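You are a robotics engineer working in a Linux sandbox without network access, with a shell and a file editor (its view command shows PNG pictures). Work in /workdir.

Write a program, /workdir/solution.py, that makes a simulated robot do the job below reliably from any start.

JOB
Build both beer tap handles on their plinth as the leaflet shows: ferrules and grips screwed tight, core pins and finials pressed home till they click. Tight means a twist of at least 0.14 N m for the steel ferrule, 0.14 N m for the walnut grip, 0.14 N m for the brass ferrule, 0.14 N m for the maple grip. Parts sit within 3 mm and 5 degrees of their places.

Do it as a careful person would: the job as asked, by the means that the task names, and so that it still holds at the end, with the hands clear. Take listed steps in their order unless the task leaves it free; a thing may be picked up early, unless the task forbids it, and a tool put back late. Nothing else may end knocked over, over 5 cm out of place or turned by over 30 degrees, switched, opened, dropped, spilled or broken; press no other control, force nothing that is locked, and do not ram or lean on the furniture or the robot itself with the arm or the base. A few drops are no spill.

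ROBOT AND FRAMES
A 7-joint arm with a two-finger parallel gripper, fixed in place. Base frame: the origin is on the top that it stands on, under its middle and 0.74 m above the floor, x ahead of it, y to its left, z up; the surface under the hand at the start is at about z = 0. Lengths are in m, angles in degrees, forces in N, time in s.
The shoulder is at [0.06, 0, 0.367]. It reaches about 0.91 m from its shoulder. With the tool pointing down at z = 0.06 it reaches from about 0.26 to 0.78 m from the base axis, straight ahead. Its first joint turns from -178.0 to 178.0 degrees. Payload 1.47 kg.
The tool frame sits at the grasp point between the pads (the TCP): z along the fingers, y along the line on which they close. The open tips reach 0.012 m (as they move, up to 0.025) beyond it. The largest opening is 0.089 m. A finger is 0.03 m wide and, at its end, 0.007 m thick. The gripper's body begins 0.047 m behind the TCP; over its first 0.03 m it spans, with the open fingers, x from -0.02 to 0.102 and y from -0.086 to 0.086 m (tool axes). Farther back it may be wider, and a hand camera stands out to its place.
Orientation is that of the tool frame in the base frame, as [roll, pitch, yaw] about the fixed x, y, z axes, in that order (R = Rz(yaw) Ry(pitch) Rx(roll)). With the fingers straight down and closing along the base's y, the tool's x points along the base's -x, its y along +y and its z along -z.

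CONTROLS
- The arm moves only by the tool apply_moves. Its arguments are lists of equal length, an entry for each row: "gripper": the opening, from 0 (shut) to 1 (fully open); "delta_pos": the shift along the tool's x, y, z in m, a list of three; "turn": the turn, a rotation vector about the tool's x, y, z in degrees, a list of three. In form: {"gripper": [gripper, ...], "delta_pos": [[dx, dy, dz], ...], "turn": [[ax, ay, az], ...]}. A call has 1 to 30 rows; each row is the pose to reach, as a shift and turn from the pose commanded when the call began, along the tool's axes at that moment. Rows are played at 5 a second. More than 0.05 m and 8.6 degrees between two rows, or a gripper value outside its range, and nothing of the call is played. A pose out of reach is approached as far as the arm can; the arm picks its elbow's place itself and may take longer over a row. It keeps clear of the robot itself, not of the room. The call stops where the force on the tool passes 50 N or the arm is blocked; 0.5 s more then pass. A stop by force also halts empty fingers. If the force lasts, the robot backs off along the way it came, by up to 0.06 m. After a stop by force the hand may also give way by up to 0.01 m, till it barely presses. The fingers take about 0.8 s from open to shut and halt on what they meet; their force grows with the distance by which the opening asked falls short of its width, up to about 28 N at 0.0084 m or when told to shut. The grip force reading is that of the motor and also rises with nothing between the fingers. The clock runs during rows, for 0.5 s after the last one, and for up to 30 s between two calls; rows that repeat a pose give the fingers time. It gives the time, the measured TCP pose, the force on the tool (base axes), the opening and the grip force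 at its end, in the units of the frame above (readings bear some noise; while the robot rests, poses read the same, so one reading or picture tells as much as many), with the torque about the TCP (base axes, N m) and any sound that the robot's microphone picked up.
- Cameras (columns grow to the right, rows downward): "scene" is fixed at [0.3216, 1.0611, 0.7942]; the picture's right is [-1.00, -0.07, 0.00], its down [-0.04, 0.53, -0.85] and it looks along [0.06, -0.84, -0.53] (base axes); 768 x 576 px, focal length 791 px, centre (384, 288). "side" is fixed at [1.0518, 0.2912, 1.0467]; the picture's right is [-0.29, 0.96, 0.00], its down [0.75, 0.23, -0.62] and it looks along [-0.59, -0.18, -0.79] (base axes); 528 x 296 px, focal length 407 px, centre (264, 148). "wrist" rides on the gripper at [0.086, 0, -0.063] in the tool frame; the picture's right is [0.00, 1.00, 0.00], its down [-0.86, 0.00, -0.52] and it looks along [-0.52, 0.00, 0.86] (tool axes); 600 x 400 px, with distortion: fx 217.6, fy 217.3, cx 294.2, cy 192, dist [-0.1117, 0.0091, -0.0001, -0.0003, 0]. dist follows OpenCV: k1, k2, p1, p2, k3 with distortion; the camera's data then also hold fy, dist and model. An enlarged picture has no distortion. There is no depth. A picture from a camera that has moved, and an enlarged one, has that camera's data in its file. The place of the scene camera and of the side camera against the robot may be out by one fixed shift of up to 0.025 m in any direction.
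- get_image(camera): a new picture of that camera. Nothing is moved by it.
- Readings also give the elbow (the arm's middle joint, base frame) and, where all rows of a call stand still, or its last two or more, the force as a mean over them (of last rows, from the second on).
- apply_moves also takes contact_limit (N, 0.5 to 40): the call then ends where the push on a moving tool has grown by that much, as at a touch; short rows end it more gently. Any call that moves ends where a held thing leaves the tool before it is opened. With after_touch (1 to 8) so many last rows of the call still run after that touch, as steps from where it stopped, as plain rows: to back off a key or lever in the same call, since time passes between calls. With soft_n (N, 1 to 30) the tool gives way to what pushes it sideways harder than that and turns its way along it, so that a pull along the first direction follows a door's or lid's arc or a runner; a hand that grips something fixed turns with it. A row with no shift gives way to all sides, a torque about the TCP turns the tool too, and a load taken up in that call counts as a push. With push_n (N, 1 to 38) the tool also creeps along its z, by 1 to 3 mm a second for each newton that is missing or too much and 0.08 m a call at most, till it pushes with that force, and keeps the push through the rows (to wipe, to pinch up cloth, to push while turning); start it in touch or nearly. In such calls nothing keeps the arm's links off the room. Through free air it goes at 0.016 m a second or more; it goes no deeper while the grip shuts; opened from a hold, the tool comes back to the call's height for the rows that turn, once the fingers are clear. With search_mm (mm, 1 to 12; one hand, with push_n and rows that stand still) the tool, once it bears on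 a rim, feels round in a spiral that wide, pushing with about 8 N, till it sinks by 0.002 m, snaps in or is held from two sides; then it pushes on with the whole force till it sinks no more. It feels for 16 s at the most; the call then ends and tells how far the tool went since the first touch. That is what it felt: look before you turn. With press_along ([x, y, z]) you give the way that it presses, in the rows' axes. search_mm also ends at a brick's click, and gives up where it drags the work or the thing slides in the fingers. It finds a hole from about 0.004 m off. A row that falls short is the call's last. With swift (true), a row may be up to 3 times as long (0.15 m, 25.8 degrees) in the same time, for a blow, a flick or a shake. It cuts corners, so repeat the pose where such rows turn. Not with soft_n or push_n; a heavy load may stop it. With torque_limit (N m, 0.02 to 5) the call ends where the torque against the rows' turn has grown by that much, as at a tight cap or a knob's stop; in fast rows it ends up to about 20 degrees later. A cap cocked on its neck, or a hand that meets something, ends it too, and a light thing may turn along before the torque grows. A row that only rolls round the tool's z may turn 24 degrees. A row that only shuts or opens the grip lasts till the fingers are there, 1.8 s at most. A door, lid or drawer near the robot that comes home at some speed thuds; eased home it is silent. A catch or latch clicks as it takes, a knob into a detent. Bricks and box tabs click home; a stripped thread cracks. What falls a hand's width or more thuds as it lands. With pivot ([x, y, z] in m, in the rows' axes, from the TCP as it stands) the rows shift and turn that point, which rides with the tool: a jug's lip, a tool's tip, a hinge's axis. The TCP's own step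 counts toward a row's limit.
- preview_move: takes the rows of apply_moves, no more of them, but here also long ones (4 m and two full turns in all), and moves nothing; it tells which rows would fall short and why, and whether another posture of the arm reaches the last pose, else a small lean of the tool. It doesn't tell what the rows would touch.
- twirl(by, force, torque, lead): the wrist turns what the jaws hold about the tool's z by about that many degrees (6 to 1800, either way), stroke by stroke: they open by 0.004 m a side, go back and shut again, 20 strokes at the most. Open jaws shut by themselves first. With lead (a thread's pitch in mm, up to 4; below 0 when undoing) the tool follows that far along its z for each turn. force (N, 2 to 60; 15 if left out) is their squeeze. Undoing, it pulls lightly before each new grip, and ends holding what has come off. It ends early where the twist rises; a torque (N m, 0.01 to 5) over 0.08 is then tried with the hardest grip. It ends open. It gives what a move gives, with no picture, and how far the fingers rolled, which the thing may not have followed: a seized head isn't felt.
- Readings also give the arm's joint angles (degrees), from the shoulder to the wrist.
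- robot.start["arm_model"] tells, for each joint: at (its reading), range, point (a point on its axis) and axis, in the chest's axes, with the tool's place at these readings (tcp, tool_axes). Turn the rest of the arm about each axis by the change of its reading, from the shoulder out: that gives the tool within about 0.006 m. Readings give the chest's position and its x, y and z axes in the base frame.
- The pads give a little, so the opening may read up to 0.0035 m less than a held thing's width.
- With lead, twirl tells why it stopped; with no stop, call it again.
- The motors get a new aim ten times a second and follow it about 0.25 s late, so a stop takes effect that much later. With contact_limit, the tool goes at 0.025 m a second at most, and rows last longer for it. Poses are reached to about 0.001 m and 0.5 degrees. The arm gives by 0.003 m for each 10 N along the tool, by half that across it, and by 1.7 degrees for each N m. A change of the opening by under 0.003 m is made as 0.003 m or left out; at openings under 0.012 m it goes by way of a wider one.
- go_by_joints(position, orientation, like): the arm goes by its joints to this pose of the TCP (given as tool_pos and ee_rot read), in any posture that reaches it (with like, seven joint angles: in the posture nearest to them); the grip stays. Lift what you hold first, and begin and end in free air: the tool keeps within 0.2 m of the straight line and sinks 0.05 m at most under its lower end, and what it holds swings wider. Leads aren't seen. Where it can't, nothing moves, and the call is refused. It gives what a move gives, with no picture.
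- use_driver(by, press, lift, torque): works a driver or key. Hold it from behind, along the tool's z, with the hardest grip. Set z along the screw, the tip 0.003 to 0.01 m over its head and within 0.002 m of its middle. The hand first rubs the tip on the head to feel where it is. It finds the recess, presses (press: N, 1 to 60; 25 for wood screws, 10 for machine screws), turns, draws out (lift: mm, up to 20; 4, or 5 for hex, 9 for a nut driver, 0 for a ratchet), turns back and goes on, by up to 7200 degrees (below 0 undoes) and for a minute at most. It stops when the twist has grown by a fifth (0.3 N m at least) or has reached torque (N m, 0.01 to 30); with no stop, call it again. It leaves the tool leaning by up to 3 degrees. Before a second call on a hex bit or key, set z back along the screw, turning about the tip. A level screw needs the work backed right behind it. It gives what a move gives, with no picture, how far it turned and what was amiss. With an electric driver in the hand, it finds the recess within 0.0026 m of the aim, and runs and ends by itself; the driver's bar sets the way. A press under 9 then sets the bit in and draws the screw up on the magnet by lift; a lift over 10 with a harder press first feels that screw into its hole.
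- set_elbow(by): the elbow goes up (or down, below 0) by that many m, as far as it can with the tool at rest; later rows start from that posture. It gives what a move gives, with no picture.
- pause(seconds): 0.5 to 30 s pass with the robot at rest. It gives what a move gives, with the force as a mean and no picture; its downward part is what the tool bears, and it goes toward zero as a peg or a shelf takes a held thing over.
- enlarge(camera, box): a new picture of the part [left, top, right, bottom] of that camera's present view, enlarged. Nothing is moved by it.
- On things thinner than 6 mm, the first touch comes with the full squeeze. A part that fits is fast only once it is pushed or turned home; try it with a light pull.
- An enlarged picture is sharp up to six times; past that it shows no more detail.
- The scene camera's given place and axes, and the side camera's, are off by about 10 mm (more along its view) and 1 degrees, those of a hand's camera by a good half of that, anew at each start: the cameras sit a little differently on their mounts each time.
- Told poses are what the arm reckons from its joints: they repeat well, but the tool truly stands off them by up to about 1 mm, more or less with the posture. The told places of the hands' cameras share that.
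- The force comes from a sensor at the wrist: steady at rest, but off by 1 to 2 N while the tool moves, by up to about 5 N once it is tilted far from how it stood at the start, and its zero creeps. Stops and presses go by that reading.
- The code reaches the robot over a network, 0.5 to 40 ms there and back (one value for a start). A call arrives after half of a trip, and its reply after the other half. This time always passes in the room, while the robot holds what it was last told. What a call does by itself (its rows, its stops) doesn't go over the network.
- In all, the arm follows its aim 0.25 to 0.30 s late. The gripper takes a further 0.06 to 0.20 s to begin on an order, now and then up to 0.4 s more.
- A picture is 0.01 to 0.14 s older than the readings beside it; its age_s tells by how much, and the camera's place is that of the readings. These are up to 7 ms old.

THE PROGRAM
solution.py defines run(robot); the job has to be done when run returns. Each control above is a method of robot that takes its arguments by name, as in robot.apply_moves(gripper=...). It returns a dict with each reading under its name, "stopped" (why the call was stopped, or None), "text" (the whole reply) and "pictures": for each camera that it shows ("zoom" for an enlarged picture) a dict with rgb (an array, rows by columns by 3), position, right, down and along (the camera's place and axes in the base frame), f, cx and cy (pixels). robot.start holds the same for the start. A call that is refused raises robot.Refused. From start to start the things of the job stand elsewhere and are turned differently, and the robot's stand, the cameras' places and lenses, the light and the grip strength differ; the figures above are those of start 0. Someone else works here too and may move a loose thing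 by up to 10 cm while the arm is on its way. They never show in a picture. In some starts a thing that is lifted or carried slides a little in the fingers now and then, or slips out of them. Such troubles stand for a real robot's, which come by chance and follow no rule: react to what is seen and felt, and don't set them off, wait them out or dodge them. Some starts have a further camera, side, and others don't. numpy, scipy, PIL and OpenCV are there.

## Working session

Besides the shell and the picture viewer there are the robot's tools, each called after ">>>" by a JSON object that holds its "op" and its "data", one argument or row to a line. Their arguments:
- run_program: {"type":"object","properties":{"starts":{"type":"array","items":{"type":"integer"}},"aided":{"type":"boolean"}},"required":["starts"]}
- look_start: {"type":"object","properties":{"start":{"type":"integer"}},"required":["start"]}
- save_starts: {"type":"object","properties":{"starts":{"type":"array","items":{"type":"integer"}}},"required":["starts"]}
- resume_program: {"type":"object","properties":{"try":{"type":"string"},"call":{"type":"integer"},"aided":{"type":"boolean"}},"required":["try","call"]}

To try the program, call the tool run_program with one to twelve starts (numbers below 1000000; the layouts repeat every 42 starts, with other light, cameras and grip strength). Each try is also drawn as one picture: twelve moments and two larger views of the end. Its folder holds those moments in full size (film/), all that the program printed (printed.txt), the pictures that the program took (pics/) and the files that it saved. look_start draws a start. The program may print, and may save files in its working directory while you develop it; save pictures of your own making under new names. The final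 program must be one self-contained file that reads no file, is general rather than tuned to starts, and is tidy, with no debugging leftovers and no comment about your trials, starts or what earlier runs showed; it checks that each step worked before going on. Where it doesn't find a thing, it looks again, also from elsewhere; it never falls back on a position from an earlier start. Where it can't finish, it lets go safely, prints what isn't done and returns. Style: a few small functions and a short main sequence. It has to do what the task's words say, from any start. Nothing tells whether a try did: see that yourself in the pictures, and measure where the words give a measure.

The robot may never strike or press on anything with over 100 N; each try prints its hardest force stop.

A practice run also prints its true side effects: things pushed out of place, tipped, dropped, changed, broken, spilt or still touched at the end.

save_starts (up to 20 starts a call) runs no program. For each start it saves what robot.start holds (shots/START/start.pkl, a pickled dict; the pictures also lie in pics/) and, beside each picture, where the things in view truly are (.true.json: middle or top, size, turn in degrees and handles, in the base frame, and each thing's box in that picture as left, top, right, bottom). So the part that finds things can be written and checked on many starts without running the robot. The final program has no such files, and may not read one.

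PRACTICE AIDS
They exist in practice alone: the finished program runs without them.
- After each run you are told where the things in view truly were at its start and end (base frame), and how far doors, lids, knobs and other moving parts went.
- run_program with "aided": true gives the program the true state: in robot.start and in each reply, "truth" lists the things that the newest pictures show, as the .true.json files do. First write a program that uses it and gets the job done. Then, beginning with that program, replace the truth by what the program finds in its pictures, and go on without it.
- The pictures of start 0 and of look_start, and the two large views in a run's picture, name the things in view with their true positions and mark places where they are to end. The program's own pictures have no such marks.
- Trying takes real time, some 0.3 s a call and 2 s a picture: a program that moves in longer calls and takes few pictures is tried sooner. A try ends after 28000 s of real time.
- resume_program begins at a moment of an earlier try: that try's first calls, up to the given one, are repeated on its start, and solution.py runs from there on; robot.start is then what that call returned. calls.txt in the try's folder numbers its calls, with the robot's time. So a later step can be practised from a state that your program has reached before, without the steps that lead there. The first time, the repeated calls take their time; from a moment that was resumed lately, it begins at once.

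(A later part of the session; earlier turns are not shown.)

```bash
cd /workdir; cat src/d_view.py src/e_arm.py
```

```text
# ---------------------------------------------------------------- pictures

class View:
    """An enlarged (distortion-free) picture of the hand camera; mount is the camera's error, shared by all views."""

    def __init__(self, picture, mount):
        axes = np.column_stack([picture["right"], picture["down"], picture["along"]])
        self.told_axes, self.told_eye = Rotation.from_matrix(axes).as_matrix(), np.array(picture["position"])
        self.mount, self.f = mount, picture["f"]
        self.middle = np.array([picture["cx"], picture["cy"]]) - 0.5
        self.size = np.array(picture["rgb"].shape[1::-1])
        red, green, blue = np.log(picture["rgb"].astype(np.float32) + 12).transpose(2, 0, 1)
        self.tones = cv2.GaussianBlur(np.dstack([(red + 2 * green + blue) / 4, red - green, blue - green]), (0, 0), 0.9)
        dx, dy = (cv2.Sobel(self.tones, cv2.CV_32F, *order) / 8 for order in ((1, 0), (0, 1)))
        power = np.sum(dx * dx + dy * dy, axis=2)
        self.faint = max(0.012, 2.5 * float(np.sqrt(np.median(power))))
        doubled = np.dstack([np.sum(dx * dx - dy * dy, axis=2), 2 * np.sum(dx * dy, axis=2)])
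        across = np.arctan2(doubled[..., 1], doubled[..., 0]) / 2
        step = np.dstack([np.cos(across), np.sin(across)])
        pixels = np.dstack(np.meshgrid(*map(np.arange, self.size)))
        crest = (power >= self.read(power, pixels + step)) & (power > self.read(power, pixels - step))
        self.crests = doubled * (crest / (power + self.faint ** 2))[..., None].astype(np.float32)
        self.blur, self.spread = None, None

    @property
    def axes(self):
        return self.told_axes @ Rotation.from_rotvec(self.mount[:3]).as_matrix()

    @property
    def eye(self):
        return self.told_eye + self.told_axes @ self.mount[3:]

    def project(self, points):
        local = (points - self.eye) @ self.axes
        return self.middle + self.f * local[..., :2] / np.maximum(local[..., 2:], 0.01)

    def pixel_size(self, point):
        return max((point - self.eye) @ self.axes[:, 2], 0.01) / self.f

    def shows(self, pixels, margin=2):
        return np.all((pixels > margin) & (pixels < self.size - 1 - margin), axis=-1)

    @staticmethod
    def read(image, pixels):
        flat = pixels.reshape(-1, 2).astype(np.float32)
        flat = np.pad(flat, ((0, -len(flat) % 512), (0, 0))).reshape(-1, 512, 2)
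        values = cv2.remap(image, flat, None, cv2.INTER_LINEAR)
        return values.reshape(-1, *image.shape[2:])[:pixels.size // 2].reshape(pixels.shape[:-1] + image.shape[2:])

    def edges(self, blur):
        """Edge directions as doubled angles, of length 1 on a clear edge and spread over blur pixels."""
        blur = max(1.0, round(2 * blur) / 2)
        if blur != self.blur:
            spread = cv2.GaussianBlur(self.crests, (0, 0), blur) * (2.5 * blur)
            self.blur, self.spread = blur, spread / np.maximum(cv2.magnitude(*cv2.split(spread)), 1)[..., None]
        return self.spread

    def outline(self, shape, rotation, place):
        """The shape's outline: points, their unit normals in the picture, and which lie on the silhouette."""
        point, tangent, outward = (v @ rotation.T for v in shape.outline((self.eye - place) @ rotation))
        pixel, along, out = self.project(place + point + MM * np.array([0 * point, tangent, outward]))
        normal = unit(along - pixel)[:, ::-1] * [1, -1]
        normal *= np.where(np.sum(normal * (out - pixel), axis=1) < 0, -1, 1)[:, None]
        return place + point, normal, outward.any(axis=1)

    def edge_match(self, pixels, normals, blur):
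        doubled = np.column_stack([normals[:, 0] ** 2 - normals[:, 1] ** 2, 2 * normals[:, 0] * normals[:, 1]])
        return np.einsum("...nk,nk->...n", self.read(self.edges(blur), pixels), doubled.astype(np.float32))

    def edge_offsets(self, pixels, normals, reach):
        """How far along each normal the likeliest edge lies, in pixels, and how clear it is."""
        steps = span(reach + 2, 1)
        lanes = np.array([-1.5, 0, 1.5])[:, None, None, None] * (normals[:, ::-1] * [1, -1])[:, None]
        tones = self.read(self.tones, pixels[:, None] + steps[:, None] * normals[:, None] + lanes).mean(0)
        slope = norm(tones[:, 2:] - tones[:, :-2], axis=2) / 2
        before, here, after = slope[:, :-2], slope[:, 1:-1], slope[:, 2:]
        offset = steps[2:-2] + (before - after) / np.minimum(2 * (before - 2 * here + after), -1e-9)
        clear = here / (here + 1.5 * self.faint) * ((here >= before) & (here > after) & (here > 0.4 * self.faint))
        best = np.arange(len(pixels)), np.argmax(clear * np.exp(-(steps[2:-2] / reach) ** 2), axis=1)
        return offset[best] * (clear[best] > 0), clear[best]


# ---------------------------------------------------------------- fitting shapes to pictures

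class Thing:
    """A shape at a pose; freedom holds, as rows, the turns and shifts that a fit may give it."""

    def __init__(self, name, shape, place, rotation, freedom=np.eye(6)):
        self.name, self.shape, self.place, self.rotation, self.freedom = name, shape, place, rotation, freedom
        self.score = self.evidence = 0.0

    @property
    def axis(self):
        return self.rotation[:, 2]

    def at(self, local):
        return self.place + local @ self.rotation.T

    def covers(self, points):
        return self.shape.inside((points - self.place) @ self.rotation)


ON_BENCH = np.eye(6)[[2, 3, 4]]


def edge_equations(thing, view, slip, reach):
    """Linear equations that draw the outline onto the edges; columns: thing's twist, mount's twist, view's slip."""
    points, normals, _ = view.outline(thing.shape, thing.rotation, thing.place)
    pixels, size = view.project(points) + slip * view.f, view.pixel_size(thing.place)
    reach = max(reach / size, 1.5)
    seen = view.shows(pixels, reach + 3)
    if seen.sum() < 10:
        return np.zeros((0, 14)), np.zeros(0)
    points, normals = points[seen], normals[seen]
    offset, clear = view.edge_offsets(pixels[seen], normals, reach)
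    local = (points - view.eye) @ view.axes
    pull = np.column_stack([normals, -np.sum(normals * local[:, :2], axis=1) / local[:, 2]]) / local[:, 2:]
    world = pull @ view.axes.T
    rows = np.hstack([np.cross(points - thing.place, world), world, -np.cross(local, pull), -pull, normals]) * view.f
    weight = np.sqrt(clear / (1 + (3 * offset / reach) ** 2)) / max(reach, 2)
    return rows * weight[:, None], offset * weight


def best_slip(thing, view, reach):
    """The shift of the whole outline, up to reach (m), that lays it best on the picture's edges."""
    points, normals, _ = view.outline(thing.shape, thing.rotation, thing.place)
    size = view.pixel_size(thing.place)
    shifts = grid(*[span(reach, reach / 12)] * 2) / size
    match = view.edge_match(view.project(points[::2]) + shifts[:, None], normals[::2], reach / 12 / size)
    return shifts[match.sum(1).argmax()] / view.f


def fit(things, views, reaches, calibrate=False, astray=0):
    """Move the things (and, if asked, the camera's mount) till their outlines lie on the pictures' edges.

    With astray, each picture may at first show the first thing that far (m) from where it is expected.
    """
    starts = np.cumsum([6 + 2 * len(views)] + [len(thing.freedom) for thing in things])
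    slips = np.array([best_slip(things[0], view, astray) if astray else (0.0, 0.0) for view in views])
    mount = views[0].mount
    prior = np.r_[np.array([0.01, 0.01, 0.01, 0.007, 0.007, 0.012]) * (1 if calibrate else 1e-5), np.full(slips.size, 0.0015)] ** -2
    for reach in reaches:
        matrix = np.diag(np.r_[prior, np.concatenate([t.freedom ** 2 @ ([20] * 3 + [2e4] * 3) for t in things])])
        target = np.r_[-prior * np.r_[mount * calibrate, slips.ravel()], np.zeros(starts[-1] - starts[0])]
        for (i, thing), (k, view) in itertools.product(enumerate(things), enumerate(views)):
            rows, offsets = edge_equations(thing, view, slips[k], reach * MM)
            rows = np.hstack([rows[:, :6] @ thing.freedom.T, rows[:, 6:]])
            columns = np.r_[starts[i]:starts[i + 1], 0:6, 6 + 2 * k, 7 + 2 * k]
            matrix[np.ix_(columns, columns)] += rows.T @ rows
            target[columns] += rows.T @ offsets
        step = np.linalg.solve(matrix, target)
        mount += step[:6] * calibrate
        slips += step[6:starts[0]].reshape(-1, 2)
        for i, thing in enumerate(things):
            twist = step[starts[i]:starts[i + 1]] @ thing.freedom
            thing.rotation = Rotation.from_rotvec(twist[:3]).as_matrix() @ thing.rotation
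            thing.place = thing.place + twist[3:]
    for thing in things:
        match = np.concatenate([outline_match(thing, *pair) for pair in zip(views, slips)] + [[0]])
        thing.score, thing.evidence = match.mean(), np.sum(match - 0.3) / len(views)
    return slips


def outline_match(thing, view, slip):
    points, normals, _ = view.outline(thing.shape, thing.rotation, thing.place)
    pixels = view.project(points) + slip * view.f
    return view.edge_match(pixels, normals, 0.5 * MM / view.pixel_size(thing.place))[view.shows(pixels)]


def search(shape, views, rotations, places, blur, samples=60):
    """How well the outline matches the pictures' edges, for each rotation (rows) and place to rest on (columns)."""
    middle = places.mean(0)
    total, count = np.zeros((2, len(rotations), len(places)))
    for view, (i, rotation) in itertools.product(views, enumerate(rotations)):
        points, normals, _ = view.outline(shape, rotation, middle + shape.rest(rotation) * Z)
        some = np.linspace(0, len(points) - 1, samples).astype(int)
        pixels = view.project(points[some] - middle + places[:, None])
        total[i] += view.edge_match(pixels, normals[some], blur / view.pixel_size(middle)).sum(1)
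        count[i] += view.shows(pixels).sum(1)
    return total / (count + samples / 4)

# ---------------------------------------------------------------- the arm

SHOULDER = np.array([0.06, 0, 0.367])
OPEN = 0.0888
CAMERA = np.array([0.086, 0, -0.063])
LINKS = np.array([[0, 0, 0], [0, 0, 0], [0.0525, 0, 0.293], [-0.0775, 0, 0.3425], [0, 0, 0], [-0.076, 0, 0.2468], [0, 0, 0]])
ROLLS = np.arange(-168, 169, 2.0)
UNROLLED = turn(Z, 180 - ROLLS)


def down(yaw, tilt=0):
    """Fingers down with the camera side toward yaw; a positive tilt raises that side."""
    return turn(Z, yaw) @ np.diag([1.0, -1, -1]) @ turn(Y, tilt)


def polar(place):
    return heading(place - SHOULDER), norm((place - SHOULDER)[:2])


def from_polar(bearing, radius, height):
    return SHOULDER * [1, 1, 0] + radius * level(bearing) + height * Z


def rotation_vector(rotation):
    return Rotation.from_matrix(rotation).as_rotvec(degrees=True)


def lean_and_roll(place, rotation):
    """A tool orientation as a lean of the fingers and a roll of the wrist, seen from the arm's bearing."""
    own = turn(Z, -polar(place)[0]) @ rotation
    lean = unit(np.cross(-Z, own[:, 2])) * angle(-Z, own[:, 2])
    return lean, heading(Rotation.from_rotvec(-lean, degrees=True).apply(own[:, 0]))


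def skeleton(joints):
    """The elbow, the wrist joint and the tool's pose in this posture."""
    places, rotation = [SHOULDER], np.eye(3)
    for axis, degrees, link in zip(itertools.cycle((Z, Y)), joints, LINKS):
        rotation = rotation @ turn(axis, degrees)
        places.append(places[-1] + rotation @ link)
    return places[3], places[4], (places[-1], rotation @ turn(Z, 180))


def tool_pose(joints):
    return skeleton(joints)[2]


def posture_after(joints, pose):
    """The posture that the arm comes to as it goes by rows to a pose nearby."""
    def miss(change):
        place, rotation = tool_pose(joints + change)
        return np.r_[(place - pose[0]) / MM, 5 * rotation_vector(rotation.T @ pose[1]), 0.05 * change]

    return joints + optimize.least_squares(miss, 0 * joints, method="lm", xtol=1e-3).x


def posture(place, rotation, twisted=0):
    """Joint angles for a pose, or None: the elbow on top, the wrist off the bench, the forearm's twist near twisted."""
    hands = rotation @ UNROLLED
    wrist = place - hands @ LINKS[5] - SHOULDER
    upper, fore = (complex(link[2], link[0]) for link in LINKS[2:4])
    reach, bearing = wrist[:, 2] + 1j * norm(wrist[:, :2], axis=1), heading(wrist.T)
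    cosine = (abs(reach) ** 2 - abs(upper) ** 2 - abs(fore) ** 2) / abs(2 * upper * fore)
    elbow = np.arccos(np.clip(cosine, -1, 1)) + np.angle(upper / fore)
    shoulder, elbow = np.degrees([np.angle(reach / (upper + fore * np.exp(1j * elbow))), elbow])
    rest = (turn(Z, bearing) @ turn(Y, shoulder + elbow)).transpose(0, 2, 1) @ hands
    twist, bend = np.degrees(np.arctan2([-rest[:, 0, 1], -rest[:, 2, 0]], [rest[:, 1, 1], rest[:, 2, 2]]))
    misfit = abs(rest[:, 2, 1])
    fine = (misfit < 0.05) & (cosine < 0.96) & (elbow < 179) & (abs(twist) < 165) & (bend > -85)
    fine &= wrist[:, 2] + SHOULDER[2] > 0.11
    if fine.any():
        costs = misfit + ((twist - twisted) / 400) ** 2 + 10 * ~fine
        return np.array([bearing, shoulder, 0 * ROLLS, elbow, twist, bend, ROLLS])[:, costs.argmin()]


def line(start, goal, step=0.04):
    """Poses along the straight way from start to goal."""
    twist = rotation_vector(start[1].T @ goal[1])
    count = int(max(norm(goal[0] - start[0]) / step, norm(twist) / 8)) + 1
    return [(start[0] + share * (goal[0] - start[0]), start[1] @ turn(unit(twist), share * norm(twist)))
            for share in np.arange(1, count + 1) / count]


def sweep(start, goal):
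    """The postures that are passed as the joints turn evenly from one to the other."""
    return np.linspace(start, goal, int(norm((goal - start) * [2, 2, 1, 2, 1, 1, 0.5]) / 8) + 2)


def camera_frame(point, place, rotation):
    return ((point - place) @ rotation - CAMERA) @ turn(Y, -31.1) @ turn(Z, 90)


class Trouble(Exception):
    """A step did not go as it should."""


class Arm:
    def __init__(self, robot):
        self.robot, self.state = robot, robot.start
        self.opening, self.clicks = min(robot.start["grip_width"], OPEN), 0
        self.lens, self.mount = robot.start["pictures"]["wrist"], np.zeros(6)

    @property
    def place(self):
        return np.array(self.state["tool_pos"])

    @property
    def rotation(self):
        return Rotation.from_euler("xyz", self.state["ee_rot"], degrees=True).as_matrix()

    @property
    def pose(self):
        return self.place, self.rotation

    @property
    def width(self):
        return self.state["grip_width"]

    @property
    def joints(self):
        return np.array(self.state["joint angles"])

    def call(self, control, **arguments):
        self.state = getattr(self.robot, control)(**arguments)
        self.clicks += any(sound in str(self.state.get("heard")) for sound in ("snap", "click"))
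        if any(word in str(self.state["stopped"]) for word in ("passed its limit", "blocked")):
            raise Trouble("the arm met something")
        if "left the tool" in str(self.state["stopped"]):
            raise Trouble("it slipped")
        return self.state

    def rows(self, poses):
        place, rotation = self.pose
        return {"gripper": [float(np.clip(self.opening / OPEN, 0, 1))] * len(poses),
                "delta_pos": [((p - place) @ rotation).tolist() for p, _ in poses],
                "turn": [rotation_vector(rotation.T @ r).tolist() for _, r in poses]}

    def follow(self, poses, **options):
        """Play the poses in calls of a length and a total turn that the robot takes; ends at a stop."""
        for first in range(0, len(poses), 20):
            if self.call("apply_moves", **self.rows(poses[first:first + 20]), **options)["stopped"]:
                break
        return self.state

    def can_follow(self, poses):
        """Whether the robot foresees no row falling short; a preview takes few rows, but long ones."""
        stride = len(poses) // 30 + 1
        with contextlib.suppress(self.robot.Refused):
            return not self.robot.preview_move(**self.rows(poses[::-stride][::-1])).get("would fall short")

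    def move(self, place, rotation=None, step=0.04, **options):
        return self.follow(line(self.pose, (place, self.rotation if rotation is None else rotation), step), **options)

    def swing(self, pose, joints):
        """Go to the pose by the joints; where the robot declines that, by rows along the same way."""
        angles = Rotation.from_matrix(pose[1]).as_euler("xyz", degrees=True)
        try:
            self.call("go_by_joints", position=pose[0].tolist(), orientation=angles.tolist(), like=joints.tolist())
        except self.robot.Refused:
            corners = [self.pose, *map(tool_pose, sweep(self.joints, joints)[1:-1]), pose]
            poses = [pose for pair in itertools.pairwise(corners) for pose in line(*pair)]
            if self.can_follow(poses):
                self.follow(poses)

    def grip(self, opening):
        self.opening = opening
        return self.follow([self.pose])

    def picture(self, point, half):
        """An enlarged picture of the hand camera that reaches half (m) above and below the point."""
        lens, local = self.lens, camera_frame(point, *self.pose)
        flat = np.clip(local[:2] / max(local[2], 0.01), -1.6, 1.6)
        pixel = [lens["cx"], lens["cy"]] + lens["f"] * flat * np.polyval([*lens["dist"][1::-1], 1], flat @ flat)
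        reach = np.clip(lens["f"] * half / norm(local), 34, 190) * np.array([1.5, 1])
        pixel = np.clip(pixel, reach, lens["rgb"].shape[1::-1] - reach)
        box = np.r_[pixel - reach, pixel + reach].tolist()
        return View(self.robot.enlarge(camera="wrist", box=box)["pictures"]["zoom"], self.mount)
```

```bash
cd /workdir; cat src/f_room.py src/g_travel.py
```

```text
# ---------------------------------------------------------------- keeping clear

def tip_reach(width):
    """How far the fingertips stand beyond the TCP at this opening."""
    return np.sqrt(0.055 ** 2 - (0.0355 - (OPEN - width) / 2) ** 2) - 0.030


def hand_boxes(opening, width):
    """One half (y > 0) of the hand, over its stroke from opening to width and drawn out backward along its way in.

    Each row holds a low corner, a high corner and the room that this piece needs besides.
    """
    inner, outer, tips = width / 2, opening / 2, tip_reach(width)
    return np.array([(-0.015, inner, -0.3, 0.015, outer + 0.007, tips, 0),
                     (-0.015, inner, -0.3, 0.015, outer + 0.014, tips - 0.011, 0),
                     (-0.016, inner, -0.3, 0.016, outer + 0.028, tips - 0.036, 0.002),
                     (-0.020, 0, -0.3, 0.020, max(outer + 0.042, 0.055), -0.035, 0.002),
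                     (0, 0, -0.3, 0.104, 0.027, -0.047, 0.004),
                     (-0.040, 0, -0.3, 0.040, 0.055, -0.075, 0.003),
                     (-0.062, 0, -0.3, 0.050, 0.025, -0.088, 0.003),
                     (-0.050, 0, -0.3, 0.050, 0.050, -0.130, 0.006)])


def box_corners(boxes):
    return np.concatenate([grid(box[[0, 3]], [-box[4], box[4]], box[[2, 5]]) for box in boxes])


def wrist_of(place, rotation):
    """The middle of the wrist; its joint lies 0.076 m off the tool's axis, to any side."""
    return place - 0.246 * rotation[:, 2]


def stretch(place, rotation):
    """How far the wrist joint is from the shoulder."""
    local = (wrist_of(place, rotation) - SHOULDER) @ rotation
    return np.hypot(norm(local[:2]) - 0.076, local[2])


def within_reach(place, rotation):
    return 0.135 < stretch(place, rotation) < 0.635 and polar(wrist_of(place, rotation))[1] > 0.19


def segment_distance(points, start, end):
    share = np.clip((points - start) @ (end - start) / max(norm(end - start) ** 2, 1e-9), 0, 1)
    return norm(points - start - share[:, None] * (end - start), axis=1)


class Room:
    """What the hand has to keep clear of: the things, the bench and the walls behind and beside the plinth."""

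    def __init__(self, things):
        self.plinth = next((thing for thing in things if thing.shape is PLINTH), None)
        self.points = np.concatenate([thing.at(thing.shape.surface) for thing in things])
        self.sparse = self.points[self.points[:, 2] > 0.015][::4]

    def wall_gap(self, points):
        if self.plinth is None:
            return 1.0
        return np.min([0.53, 0.33] - ((points - self.plinth.place) @ self.plinth.rotation)[:, :2])

    def arm_gap(self, joints):
        elbow, wrist, _ = skeleton(joints)
        return min(segment_distance(self.sparse, wrist, elbow).min(), self.wall_gap(wrist[None])) - 0.07

    def gap(self, place, rotation, boxes, enough=0.03):
        """The least distance between the hand at this pose and anything in the room, up to enough."""
        corners = place + box_corners(boxes) @ rotation.T
        near = np.all((self.points > corners.min(0) - enough) & (self.points < corners.max(0) + enough), axis=1)
        local = (self.points[near] - place) @ rotation
        local[:, 1] = abs(local[:, 1])
        outside = np.maximum(np.maximum(boxes[:, None, :3] - local, local - boxes[:, None, 3:6]), 0)
        gaps = np.sqrt(np.einsum("bnk,bnk->bn", outside, outside).min(axis=1, initial=1))
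        gaps = np.minimum(gaps, corners[:, 2].reshape(len(boxes), -1).min(axis=1) + 0.002) - boxes[:, 6]
        return min(gaps.min(), self.wall_gap(corners), enough)

    def passes(self, postures, boxes, wanted):
        return all(min(self.gap(*tool_pose(joints), boxes), self.arm_gap(joints)) > wanted for joints in postures)

    def hides(self, point, eye, radius):
        above = self.sparse[self.sparse[:, 2] > point[2] + 0.04]
        return bool((segment_distance(above, point, eye) < radius).any())


# ---------------------------------------------------------------- getting about

class Job:
    """The arm, and where everything was last seen."""

    def __init__(self, robot):
        self.arm = Arm(robot)
        self.things = {"stand": Thing("stand", STAND, np.zeros(3), np.eye(3))}
        self.studs, self.grey, self.first_detail = {}, np.zeros(3), None
        self.held, self.chance = None, np.random.default_rng(0)
        self.left_at, self.fastened, self.mounted = {}, set(), []

    def room(self, *without):
        return Room([thing for name, thing in self.things.items() if name not in without])

    def boxes(self):
        """The hand as it is now, with a box round what it holds."""
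        if self.held is None:
            return hand_boxes(self.arm.opening, self.arm.opening)
        load = self.held.at(self.held.shape.surface)
        box = [load[:, 0].min(), 0, load[:, 2].min(), *abs(load[:, :2]).max(0), load[:, 2].max(), 0]
        return np.vstack([hand_boxes(self.arm.width, self.arm.width), box])


# A route's first pose is in free air; the others are to be reached from there.
Route = collections.namedtuple("Route", "cost poses choice", defaults=[None])


def by_cost(routes, surcharge):
    """The routes from the cheapest on; the surcharge, slow to work out, is asked for no more of them than need be."""
    waiting = []
    for i, route in enumerate(sorted(routes, key=lambda route: route.cost)):
        while waiting and waiting[0][0] <= route.cost:
            yield heapq.heappop(waiting)[2]
        cost = route.cost + surcharge(route)
        if cost < np.inf:
            heapq.heappush(waiting, (cost, i, route._replace(cost=cost)))
    yield from (route for _, _, route in sorted(waiting))


def crowding(room, poses, boxes, wanted):
    """The surcharge for poses that have less room than wanted; infinite where they touch or are out of reach."""
    gap = wanted
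    for pose in sorted(poses, key=lambda pose: pose[0][2]):
        gap = min(gap, room.gap(*pose, boxes, wanted) if within_reach(*pose) else 0)
        if gap < MM or (joints := posture(*pose)) is None or room.arm_gap(joints) < 0.01:
            return np.inf
    return 2.5 * (1 - gap / wanted) ** 2


def raised(pose, height):
    """The pose lifted to at least this height, and drawn to where the arm reaches it with ease."""
    (bearing, radius), height = polar(pose[0]), max(height, pose[0][2])
    radii = sorted(np.r_[radius, np.arange(0.2, 0.8, 0.02)], key=lambda other: abs(other - radius))
    places = (from_polar(bearing, other, height) for other in radii if other >= 0.2)
    return next((place for place in places if within_reach(place, pose[1])), pose[0]), pose[1]


def way_to(job, poses):
    """Rows up, swings across and rows down to the first pose: as low as the things allow, and nearer in if need be."""
    room, boxes, arm = job.room(), job.boxes(), job.arm
    twisted = posture(*min(poses, key=lambda pose: pose[0][2]))[4]
    for wanted, detour, height in itertools.product((0.028, 0.012, 0.002), (False, True), np.arange(0.11, 0.46, 0.03)):
        first, last = raised(arm.pose, height), raised(poses[0], height)
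        bearings = [polar(pose[0])[0] for pose in (first, last) if detour]
        corners = [(from_polar(bearing, 0.33, max(height, 0.3)), down(bearing)) for bearing in bearings] + [last]
        postures, downward = [posture(*pose, twisted) for pose in corners], line(last, poses[0])
        if all(joints is not None for joints in postures) and room.passes(postures, boxes, wanted):
            legs = itertools.pairwise([posture_after(arm.joints, first)] + postures)
            if (all(room.passes(sweep(*leg), boxes, wanted) for leg in legs)
                    and all(room.gap(*pose, boxes) > 0 for pose in downward)):
                return line(arm.pose, first), zip(corners, postures), downward


def alike(a, b):
    return norm(a[0] - b[0]) < 0.06 and norm(rotation_vector(a[1].T @ b[1])) < 20


def go_to(job, poses):
    """Go to the first of the poses if the arm can reach all of them; returns whether it did."""
    arm = job.arm
    way = all(posture(*pose) is not None for pose in poses) and way_to(job, poses)
    if not way:
        return False
    up, swings, downward = way
    if norm(up[-1][0] - arm.place) > 2 * MM:
        arm.follow(up)
    for pose, joints in swings:
        arm.swing(pose, joints)
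        if norm(arm.place - pose[0]) > 0.01:
            return False
    if len(poses) > 1 and not arm.can_follow(downward + poses[1:]):
        return False
    if norm(poses[0][0] - arm.place) > 2 * MM:
        arm.follow(downward)
    return norm(arm.place - poses[0][0]) < 0.004


def enter(job, routes):
    """Go to the beginning of the first route that the arm can follow, and return that route."""
    tried = []
    for route in routes:
        if not any(alike(route.poses[0], pose) for pose in tried):
            if go_to(job, route.poses):
                return route
            tried.append(route.poses[0])
            if len(tried) > 12:
                break
    raise Trouble("no way to get the hand there")


def view_poses(point, height, lean):
    """Tool poses, all round a point, from which the hand camera sees it clear of the fingers."""
    for direction in range(0, 360, 20):
        bearing, radius = polar(point + (height - point[2]) * np.tan(np.radians(lean)) * level(direction))
        eye = from_polar(bearing, np.clip(radius, 0.345, 0.76), height)
        wanted = np.degrees(np.arctan2((point - eye) @ level(bearing), height - point[2])) + 15
        for tilt in np.arange(np.clip(wanted, -5, 35), -6, -5):
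            place, rotation = eye - down(bearing, tilt) @ CAMERA, down(bearing, tilt)
            if polar(wrist_of(place, rotation))[1] > 0.26:
                across, downward, depth = camera_frame(point, place, rotation)
                if -0.7 < downward / depth < 0.08 and abs(across / depth) < 1 and within_reach(place, rotation):
                    yield place, rotation
                break


def look(job, point, half, count=2, height=0.38, lean=25):
    """Pictures of a point from several sides, as far apart as can be."""
    room, views, sights = job.room(), [], []
    poses = [pose for pose in view_poses(point, height, lean) if room.gap(*pose, job.boxes()) > 0.029]
    eyes = [place + rotation @ CAMERA for place, rotation in poses]
    hidden = [room.hides(point, eye, min(half / 2, 0.03)) for eye in eyes]
    left = list(range(len(poses)))
    while left and len(views) < count:
        best = max(left, key=lambda i: min([angle(eyes[i] - point, sight) for sight in sights] + [2 * lean])
                   - 25 * norm(poses[i][0] - job.arm.place) - 40 * hidden[i])
        left.remove(best)
        if go_to(job, [poses[best]]):
            views.append(job.arm.picture(point, half))
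            sights.append(eyes[best] - point)
    if not views:
        raise Trouble("no place to look from")
    return views
```

```bash
cd /workdir; cat src/h_find.py src/i_parts.py src/j_stock.py
```

```text
# ---------------------------------------------------------------- finding the plinth, racks and leaflet

def best_poses(shape, views, rotations, places, blur, count=1, apart=0.05):
    """The best matches of a search that lie apart from each other, as (rotation, place)."""
    scores = search(shape, views, rotations, places, blur)
    best, found = scores.max(0), []
    for _ in range(count):
        j = best.argmax()
        rotation = rotations[scores[:, j].argmax()]
        found.append((rotation, places[j] + shape.rest(rotation) * Z))
        best[norm(places - places[j], axis=1) < apart] = -1
    return found


def fixture(name, shape, views, rotations, places, count=1):
    """The best fit of a thing that stands flat on the bench."""
    things = [Thing(name, shape, place, rotation, ON_BENCH)
              for rotation, place in best_poses(shape, views, rotations, places, 6 * MM, count)]
    for thing in things:
        fit([thing], views, [10, 10, 7, 7, 5, 5, 3, 3])
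    return max(things, key=lambda thing: thing.score)


def plinth_and_mount(rough, views, depth):
    """Fit both, supposing at first that the camera sits this much farther along its view than it is told."""
    plinth = Thing("plinth", PLINTH, rough.place, rough.rotation, ON_BENCH)
    views[0].mount[:] = [0, 0, 0, 0, 0, depth]
    fit([plinth], views, [4, 4, 3, 3, 2, 2, 1.5, 1.5], calibrate=True, astray=0.024)
    return plinth, views[0].mount.copy()


def find_plinth(job):
    """Find the plinth from high up, then measure it, and the hand camera's mount with it, from close by."""
    arm, scene = job.arm, job.arm.robot.start["pictures"]["scene"]
    aim = polar(scene["position"] - np.array(scene["along"]) * scene["position"][2] / scene["along"][2])[0]
    arm.opening = OPEN
    arm.move(*raised(arm.pose, 0.4))
    for bearing in aim + np.array([0, 15, -15]):
        go_to(job, [(from_polar(bearing, 0.37, 0.50), down(bearing, 9))])
        middle = from_polar(bearing, 0.34, 0)
        overview = [arm.picture(middle + side * level(bearing + 90), 0.3) for side in (-0.15, 0.15)]
        places = middle + grid(span(0.24, 0.007), span(0.33, 0.007), [0]) @ turn(Z, bearing).T
        plinth = fixture("plinth", PLINTH, overview, turn(Z, np.arange(0, 180, 5)), places, 5)
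        views = look(job, plinth.place, 0.12, 3, 0.42)
        plinth, arm.mount[:] = max((plinth_and_mount(plinth, views, depth) for depth in span(0.02, 0.01)),
                                   key=lambda pair: pair[0].score)
        if plinth.score > 0.4:
            if (plinth.place - SHOULDER) @ plinth.rotation[:, 1] < 0:
                plinth.rotation = plinth.rotation @ turn(Z, 180)
            job.things["plinth"] = plinth
            return overview, views
        arm.mount[:] = 0
    raise Trouble("the plinth was not found")


def find_fixtures(job, views):
    plinth = job.things["plinth"]
    places = grid(span(0.11, 0.008), span(0.11, 0.008), [0])
    turns = turn(Z, span(40, 4)) @ plinth.rotation
    for name, side in (("steel rack", -1), ("brass rack", 1)):
        job.things[name] = fixture(name, RACK, views, turns, plinth.at(places + [side * 0.24, 0, 0]), 3)
    leaflet = fixture("leaflet", LEAFLET, views, turns @ turn(X, -30), plinth.at(places + [0, 0.18, 0.005]), 3)
    job.things["leaflet"] = leaflet
    job.things["leaflet foot"] = Thing("leaflet foot", LEAFLET_FOOT, leaflet.place * [1, 1, 0], leaflet.rotation @ turn(X, 30))


def calibrate(job, views):
    """Close pictures of the plinth with the wrist rolled far to each side fix the camera's mount."""
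    plinth = job.things["plinth"]
    bearing, radius = polar(plinth.place)
    for roll in (-110, 0, 110):
        poses = [(from_polar(bearing, max(radius, 0.24), height), down(bearing + roll)) for height in (0.17, 0.22, 0.3, 0.36)]
        enter(job, [Route(0, [pose]) for pose in poses if job.room().gap(*pose, job.boxes()) > 0.029])
        views = views + [job.arm.picture(plinth.place + 0.02 * Z, 0.11)]
    fit([plinth], views, [4, 4, 3, 3, 2, 2] + [1.5] * 6 + [1] * 4, calibrate=True, astray=0.012)


def tell_studs(job, views):
    """The brass stud is the one whose disc has less blue in it."""
    studs = job.things["plinth"].at(np.outer([-1, 1], X) * STUD_OFFSET)
    disc = 0.011 * level(np.arange(0, 360, 20)) + 0.024 * Z
    blue = [np.median([view.read(view.tones, view.project(stud + disc))[:, 2] for view in views]) for stud in studs]
    job.studs = dict(zip(("brass", "steel"), studs[np.argsort(blue)]))


def survey_views(job, spread, lean):
    """Pictures of the whole work area, each piece of it from three sides."""
    views = []
    for u, v in ((-0.28, -0.17), (-0.28, 0.1), (0, 0.07), (0.28, 0.1), (0.28, -0.17), (0, -0.17)):
        bearing, radius = polar(job.things["plinth"].at(spread * np.array([u, v, 0])))
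        with contextlib.suppress(Trouble):
            views += look(job, from_polar(bearing, max(radius, 0.17), 0.015), 0.2 * spread, 3, 0.45, lean)
    return views


# ---------------------------------------------------------------- finding the parts

TUMBLING, STANDING = np.eye(6), np.eye(6)[3:]


def axes_round(tilts, step):
    """Rotations whose z has one of these tilts, about step degrees apart."""
    return np.array([frame_along(turn(Z, bearing) @ turn(Y, tilt) @ Z) for tilt in tilts
                     for bearing in np.linspace(0, 360, max(1, round(360 / step * np.sin(np.radians(tilt)))), False)])


def top_heights(job, points):
    """How high the bench, a rack or the plinth is at each point."""
    heights = np.zeros(len(points))
    for name, top in (("steel rack", 0.0135), ("brass rack", 0.0135), ("plinth", 0.022)):
        heights[job.things[name].covers(points * [1, 1, 0] + 0.01 * Z)] = top
    return heights


def resting_places(job, point, reach, step):
    """Places within reach of a point, at all heights at which a part may rest or lean there."""
    flat = grid(span(reach, step), span(reach, step), [0]) + point * [1, 1, 0]
    tops = top_heights(job, point + grid(span(reach + 0.025, 0.01), span(reach + 0.025, 0.01), [0]))
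    return np.concatenate([flat + z * Z for z in np.linspace(tops.min(), tops.max(), round(np.ptp(tops) / 0.007) + 1)])


def hole_seen(thing, views):
    """The attitude that lays the hole in the part's foot on a dark spot in the pictures, or None."""
    rotations = axes_round(range(60, 181, 8), 8)
    rings = np.multiply.outer([0.003, 0.0072], level(np.arange(0, 360, 30))) - thing.shape.length / 2 * Z
    points = thing.place + np.einsum("rij,abj->rabi", rotations, rings)
    total = np.zeros(len(rotations))
    for view in views:
        light, dark = np.quantile(view.read(view.tones, view.project(points))[..., 0], [0.75, 0.25], axis=2)
        total += (angle(rotations[:, :, 2], thing.place - view.eye) < 75) * (dark[:, 1] - light[:, 0] - 0.1)
    return rotations[total.argmax()] if total.max() > 0.25 else None


def measured(name, views, place, rotation, freedom):
    """The part fitted near this pose; a search in fine steps gets the fit off gleams and shadows."""
    thing = Thing(name, PARTS[name].shape, place, rotation, freedom)
    fit([thing], views, [3, 3, 2, 2])
    places = thing.place - thing.shape.rest(thing.rotation) * Z + grid(*[span(0.004, 0.001)] * 2, span(0.003, 0.0015))
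    thing.place = best_poses(thing.shape, views, [thing.rotation], places, 0.7 * MM)[0][1]
    fit([thing], views, [2, 2, 1.5, 1.5, 1, 1])
    return thing


def pose_from(job, name, views, point, reach, guesses=6):
    """The likeliest pose of a part that rests within reach of the point, in any attitude; upright if in doubt."""
    shape = PARTS[name].shape
    tilts = (0, 22, 45, 68, 90, 112, 135, 158, 180)[:1 if shape is BALL else 5 if shape.two_faced else 9]
    rotations, places = axes_round(tilts, min(15, 0.7 / shape.length)), resting_places(job, point, reach, 0.002)
    scores = search(shape, views, rotations, places, 1.3 * MM, 50)
    poses = [(places[j] + shape.rest(rotation) * Z, rotation) for j, rotation in zip(scores.argmax(1), rotations)]
    upright = measured(name, views, *poses[0], STANDING)
    if shape is BALL:
        rotation = hole_seen(upright, views)
        return upright if rotation is None else measured(name, views, upright.place, rotation, TUMBLING)
    best, things = scores.max(1), []
    while len(things) < guesses and best.max() > 0.7 * scores.max():
        i = best.argmax()
        best[angle(rotations[:, :, 2], rotations[i, :, 2]) < 21] = -1
        things.append(measured(name, views, *poses[i], TUMBLING))
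    other = max(things + [upright], key=lambda thing: thing.evidence)
    return other if other.evidence > upright.evidence + 8 + 0.1 * abs(upright.evidence) else upright


def colour_misfit(name, tones):
    """How unlike the part these tones (lightness against the surroundings, and colour) are; 1 is about normal."""
    colour = np.array(PARTS[name].colour)
    return np.sum(((tones - colour) / np.r_[0.35, 0.06 + 0.12 * norm(colour[1:]) * np.ones(2)]) ** 2, axis=-1)


def merit(job, thing, views):
    """How well both outline and colour fit.

    A standing pin has its foot hidden and mirrors the wood in all but its top; any straight edge is like a lying one.
    """
    ring, tones = level(np.arange(0, 360, 20))[:, :2], []
    spot, allowance = thing.place, 0
    if thing.shape is PIN:
        spot, allowance = (spot + 0.047 * Z, 0.15) if angle(thing.axis, Z) < 10 else (spot, -0.15)
    for view in views:
        pixel, size = view.project(spot), view.pixel_size(spot)
        inner, outer = (np.median(view.read(view.tones, pixel + ring * radius / size), axis=0)
                        for radius in (min(0.008, thing.shape.radius / 2 + 0.001), 0.03))
        tones.append(inner - job.grey - [outer[0], 0, 0])
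    return thing.score + allowance - 0.03 * colour_misfit(thing.name, np.median(tones, axis=0))


def open_ground(job, points):
    """Which points are on the bench and not taken up by the studs, the leaflet, the robot or a known part."""
    flat = points * [1, 1, 0]
    x, y, _ = ((flat - job.things["plinth"].place) @ job.things["plinth"].rotation).T
    free = (np.hypot(abs(x) - STUD_OFFSET, y) > 0.022) & (x < 0.52) & (y > -0.41) & (y < 0.32)
    free &= (norm(flat, axis=1) > 0.11) & ~job.things["leaflet foot"].covers(flat + MM * Z)
    for thing in (job.things[name] for name in PARTS if name in job.things):
        ends = thing.at(np.outer([-1, 1], Z) * max(thing.shape.length / 2 - 0.012, 0))
        free &= segment_distance(flat, *ends * [1, 1, 0]) > thing.shape.radius + 0.006
    return free


def median_of_seen(values):
    """The median over the first axis, of those values that are not nan."""
    middle = np.maximum(np.isfinite(values).sum(0, keepdims=True) - 1, 0) // 2
    return np.nan_to_num(np.take_along_axis(np.sort(values, axis=0), middle, axis=0)[0])


class Survey:
    """Maps of the bench: its tones, and how surely something small stands at each point.

    A thing has edges that run all ways, and unlike a shadow it hides a different piece of the top from each view.
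    Places with more detail than at the first survey count more, since something has come to lie there.
    """

    def __init__(self, job, views):
        steps = span(0.6, 0.004), span(0.35, 0.004) - 0.05
        self.job, self.views, self.sheet = job, views, [len(row) for row in steps]
        self.points = job.things["plinth"].at(grid(*steps, [0]))
        self.points[:, 2] = top_heights(job, self.points)
        seen = np.array([self.sample(view) for view in views])
        looks, count = median_of_seen(seen), np.isfinite(seen[..., 4]).sum(0)
        parallax = np.nansum(abs(seen[..., 4] - looks[:, 4]), axis=0) / (count + 0.5)
        self.tones, self.blob = looks[:, :3], looks[:, 3] * np.minimum(self.smooth(parallax) / 0.04, 1) ** 2
        detail = self.smooth(np.nansum(abs(seen[..., 4]), axis=0) / (count + 0.5))
        job.first_detail = detail if job.first_detail is None else job.first_detail
        self.blob *= 1 + np.clip((detail - 1.3 * job.first_detail) / 0.015, 0, 3)

    def smooth(self, values):
        return ndimage.gaussian_filter(values.reshape(self.sheet), 1.5).ravel()

    def sample(self, view):
        """For each point: three tones and the curved edges just above it, and the fine detail right at it."""
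        size = view.eye[2] / view.f
        fine, middling, coarse = (functools.partial(cv2.GaussianBlur, ksize=(0, 0), sigmaX=width / size)
                                  for width in (0.002, 0.008, 0.025))
        clear = view.crests * norm(view.crests, axis=2, keepdims=True)
        curved = (middling(norm(clear, axis=2)) - norm(middling(clear), axis=2)) * np.float32(MM / size)
        tones, light = fine(view.tones), view.tones[..., 0]
        detail = view.read(tones[..., 0] - middling(light), view.project(self.points))
        tones[..., 0] -= coarse(light)
        pixels = view.project(self.points + 0.016 * Z)
        values = np.column_stack([view.read(np.dstack([tones, curved]), pixels), detail])
        return np.where(view.shows(pixels, 8)[:, None], values, np.float32("nan"))

    def spots(self, name, count=10):
        """Places where the part may be, the likeliest first."""
        shape, found = PARTS[name].shape, []
        tilts = (0,) if shape is BALL else (0, 90) if shape in (GRIP, PIN) else (0, 45, 90)
        values = self.blob * open_ground(self.job, self.points)
        values *= self.smooth(np.exp(-colour_misfit(name, self.tones - self.job.grey) / 4))
        highest = values.max()
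        while len(found) < count and values.max() > 0.1 * highest:
            peak, height = self.points[values.argmax()], values.max() / highest
            values[norm(self.points - peak, axis=1) < 0.025] = 0
            views = [view for view in self.views if view.shows(view.project(peak), 20)]
            views = sorted(views, key=lambda view: angle(view.eye - peak, Z))[:5]
            places = resting_places(self.job, peak, max(0.009, shape.length / 2 - 0.006), 0.003)
            scores = search(shape, views, axes_round(tilts, min(30, 1 / shape.length)), places, 2 * MM, 40).max(0)
            found.append((scores.max() + 0.1 * np.log(height), places[scores.argmax()] + 0.015 * Z))
        return [spot for _, spot in sorted(found, key=lambda pair: -pair[0])]


SEARCH_ORDER = ("steel pin", "brass pin", "red collar", "blue collar", "hop cone", "barrel", "walnut grip", "brass finial",
                "brass ferrule", "maple grip", "black collar", "white collar", "steel finial", "steel ferrule")
SURE, LIKELY = 0.4, 0.27


def inspect(job, name, spot):
    """Look closely at a spot; returns the part, or the missing one of like colour, that fits best there."""
    views = look(job, spot, 0.04 + PARTS[name].shape.length / 2, 3)
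    names = [other for other in PARTS if other not in job.things and colour_misfit(other, PARTS[name].colour) < 6]
    things = [pose_from(job, other, views, spot, 0.016) for other in names]
    for thing in things:
        taken = any(job.things[other].covers(thing.place) for other in PARTS if other in job.things)
        taken |= job.things["leaflet foot"].covers(thing.place * [1, 1, 0] + MM * Z)
        thing.merit = 0 if taken else merit(job, thing, views)
    return max(things, key=lambda thing: thing.merit)


def turned_ball(job, ball):
    """A ball may lie with its hole to one side, which shows only from low down."""
    views = look(job, ball.place, 0.03, 5, 0.25, 38)
    rotation = hole_seen(ball, views)
    return ball if rotation is None else measured(ball.name, views, ball.place, rotation, TUMBLING)


def find_among(job, name, spots, enough):
    """Inspect spots till the part is surely found; failing that, settle for the best fit if it is good enough."""
    doubtful = []
    for spot in spots:
        with contextlib.suppress(Trouble):
            thing = inspect(job, name, spot)
            if thing.merit > SURE:
                job.things[thing.name] = thing
            elif thing.name == name and thing.merit > enough:
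                doubtful.append(thing)
        if name in job.things:
            return
    if doubtful:
        job.things[name] = max(doubtful, key=lambda thing: thing.merit)


def take_stock(job, spread, lean):
    """Survey the bench, and find every part whose place is not known."""
    views = survey_views(job, spread, lean)
    find_fixtures(job, views)
    survey = Survey(job, views)
    job.grey = np.median(survey.tones[survey.blob > 0], axis=0) * [0, 1, 1]
    for name in SEARCH_ORDER:
        if name not in job.things and PARTS[name].shape is PIN:
            racks = sorted(("steel", "brass"), key=lambda handle: handle != PARTS[name].handle)
            find_among(job, name, [job.things[rack + " rack"].at(PIN_HOLDER) for rack in racks], LIKELY)
        if name not in job.things:
            find_among(job, name, survey.spots(name)[:6], LIKELY)


def find(job, name):
    """Make sure that the part's place is known: look where it was left, then all over, then from elsewhere."""
    if name not in job.things and name in job.left_at:
        find_among(job, name, [job.left_at.pop(name)], LIKELY + 0.05)
    for spread, lean in ((1, 20), (1.3, 30)):
        if name not in job.things:
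            take_stock(job, spread, lean)
    if name not in job.things:
        raise Trouble("it was not found")
    return job.things[name]
```

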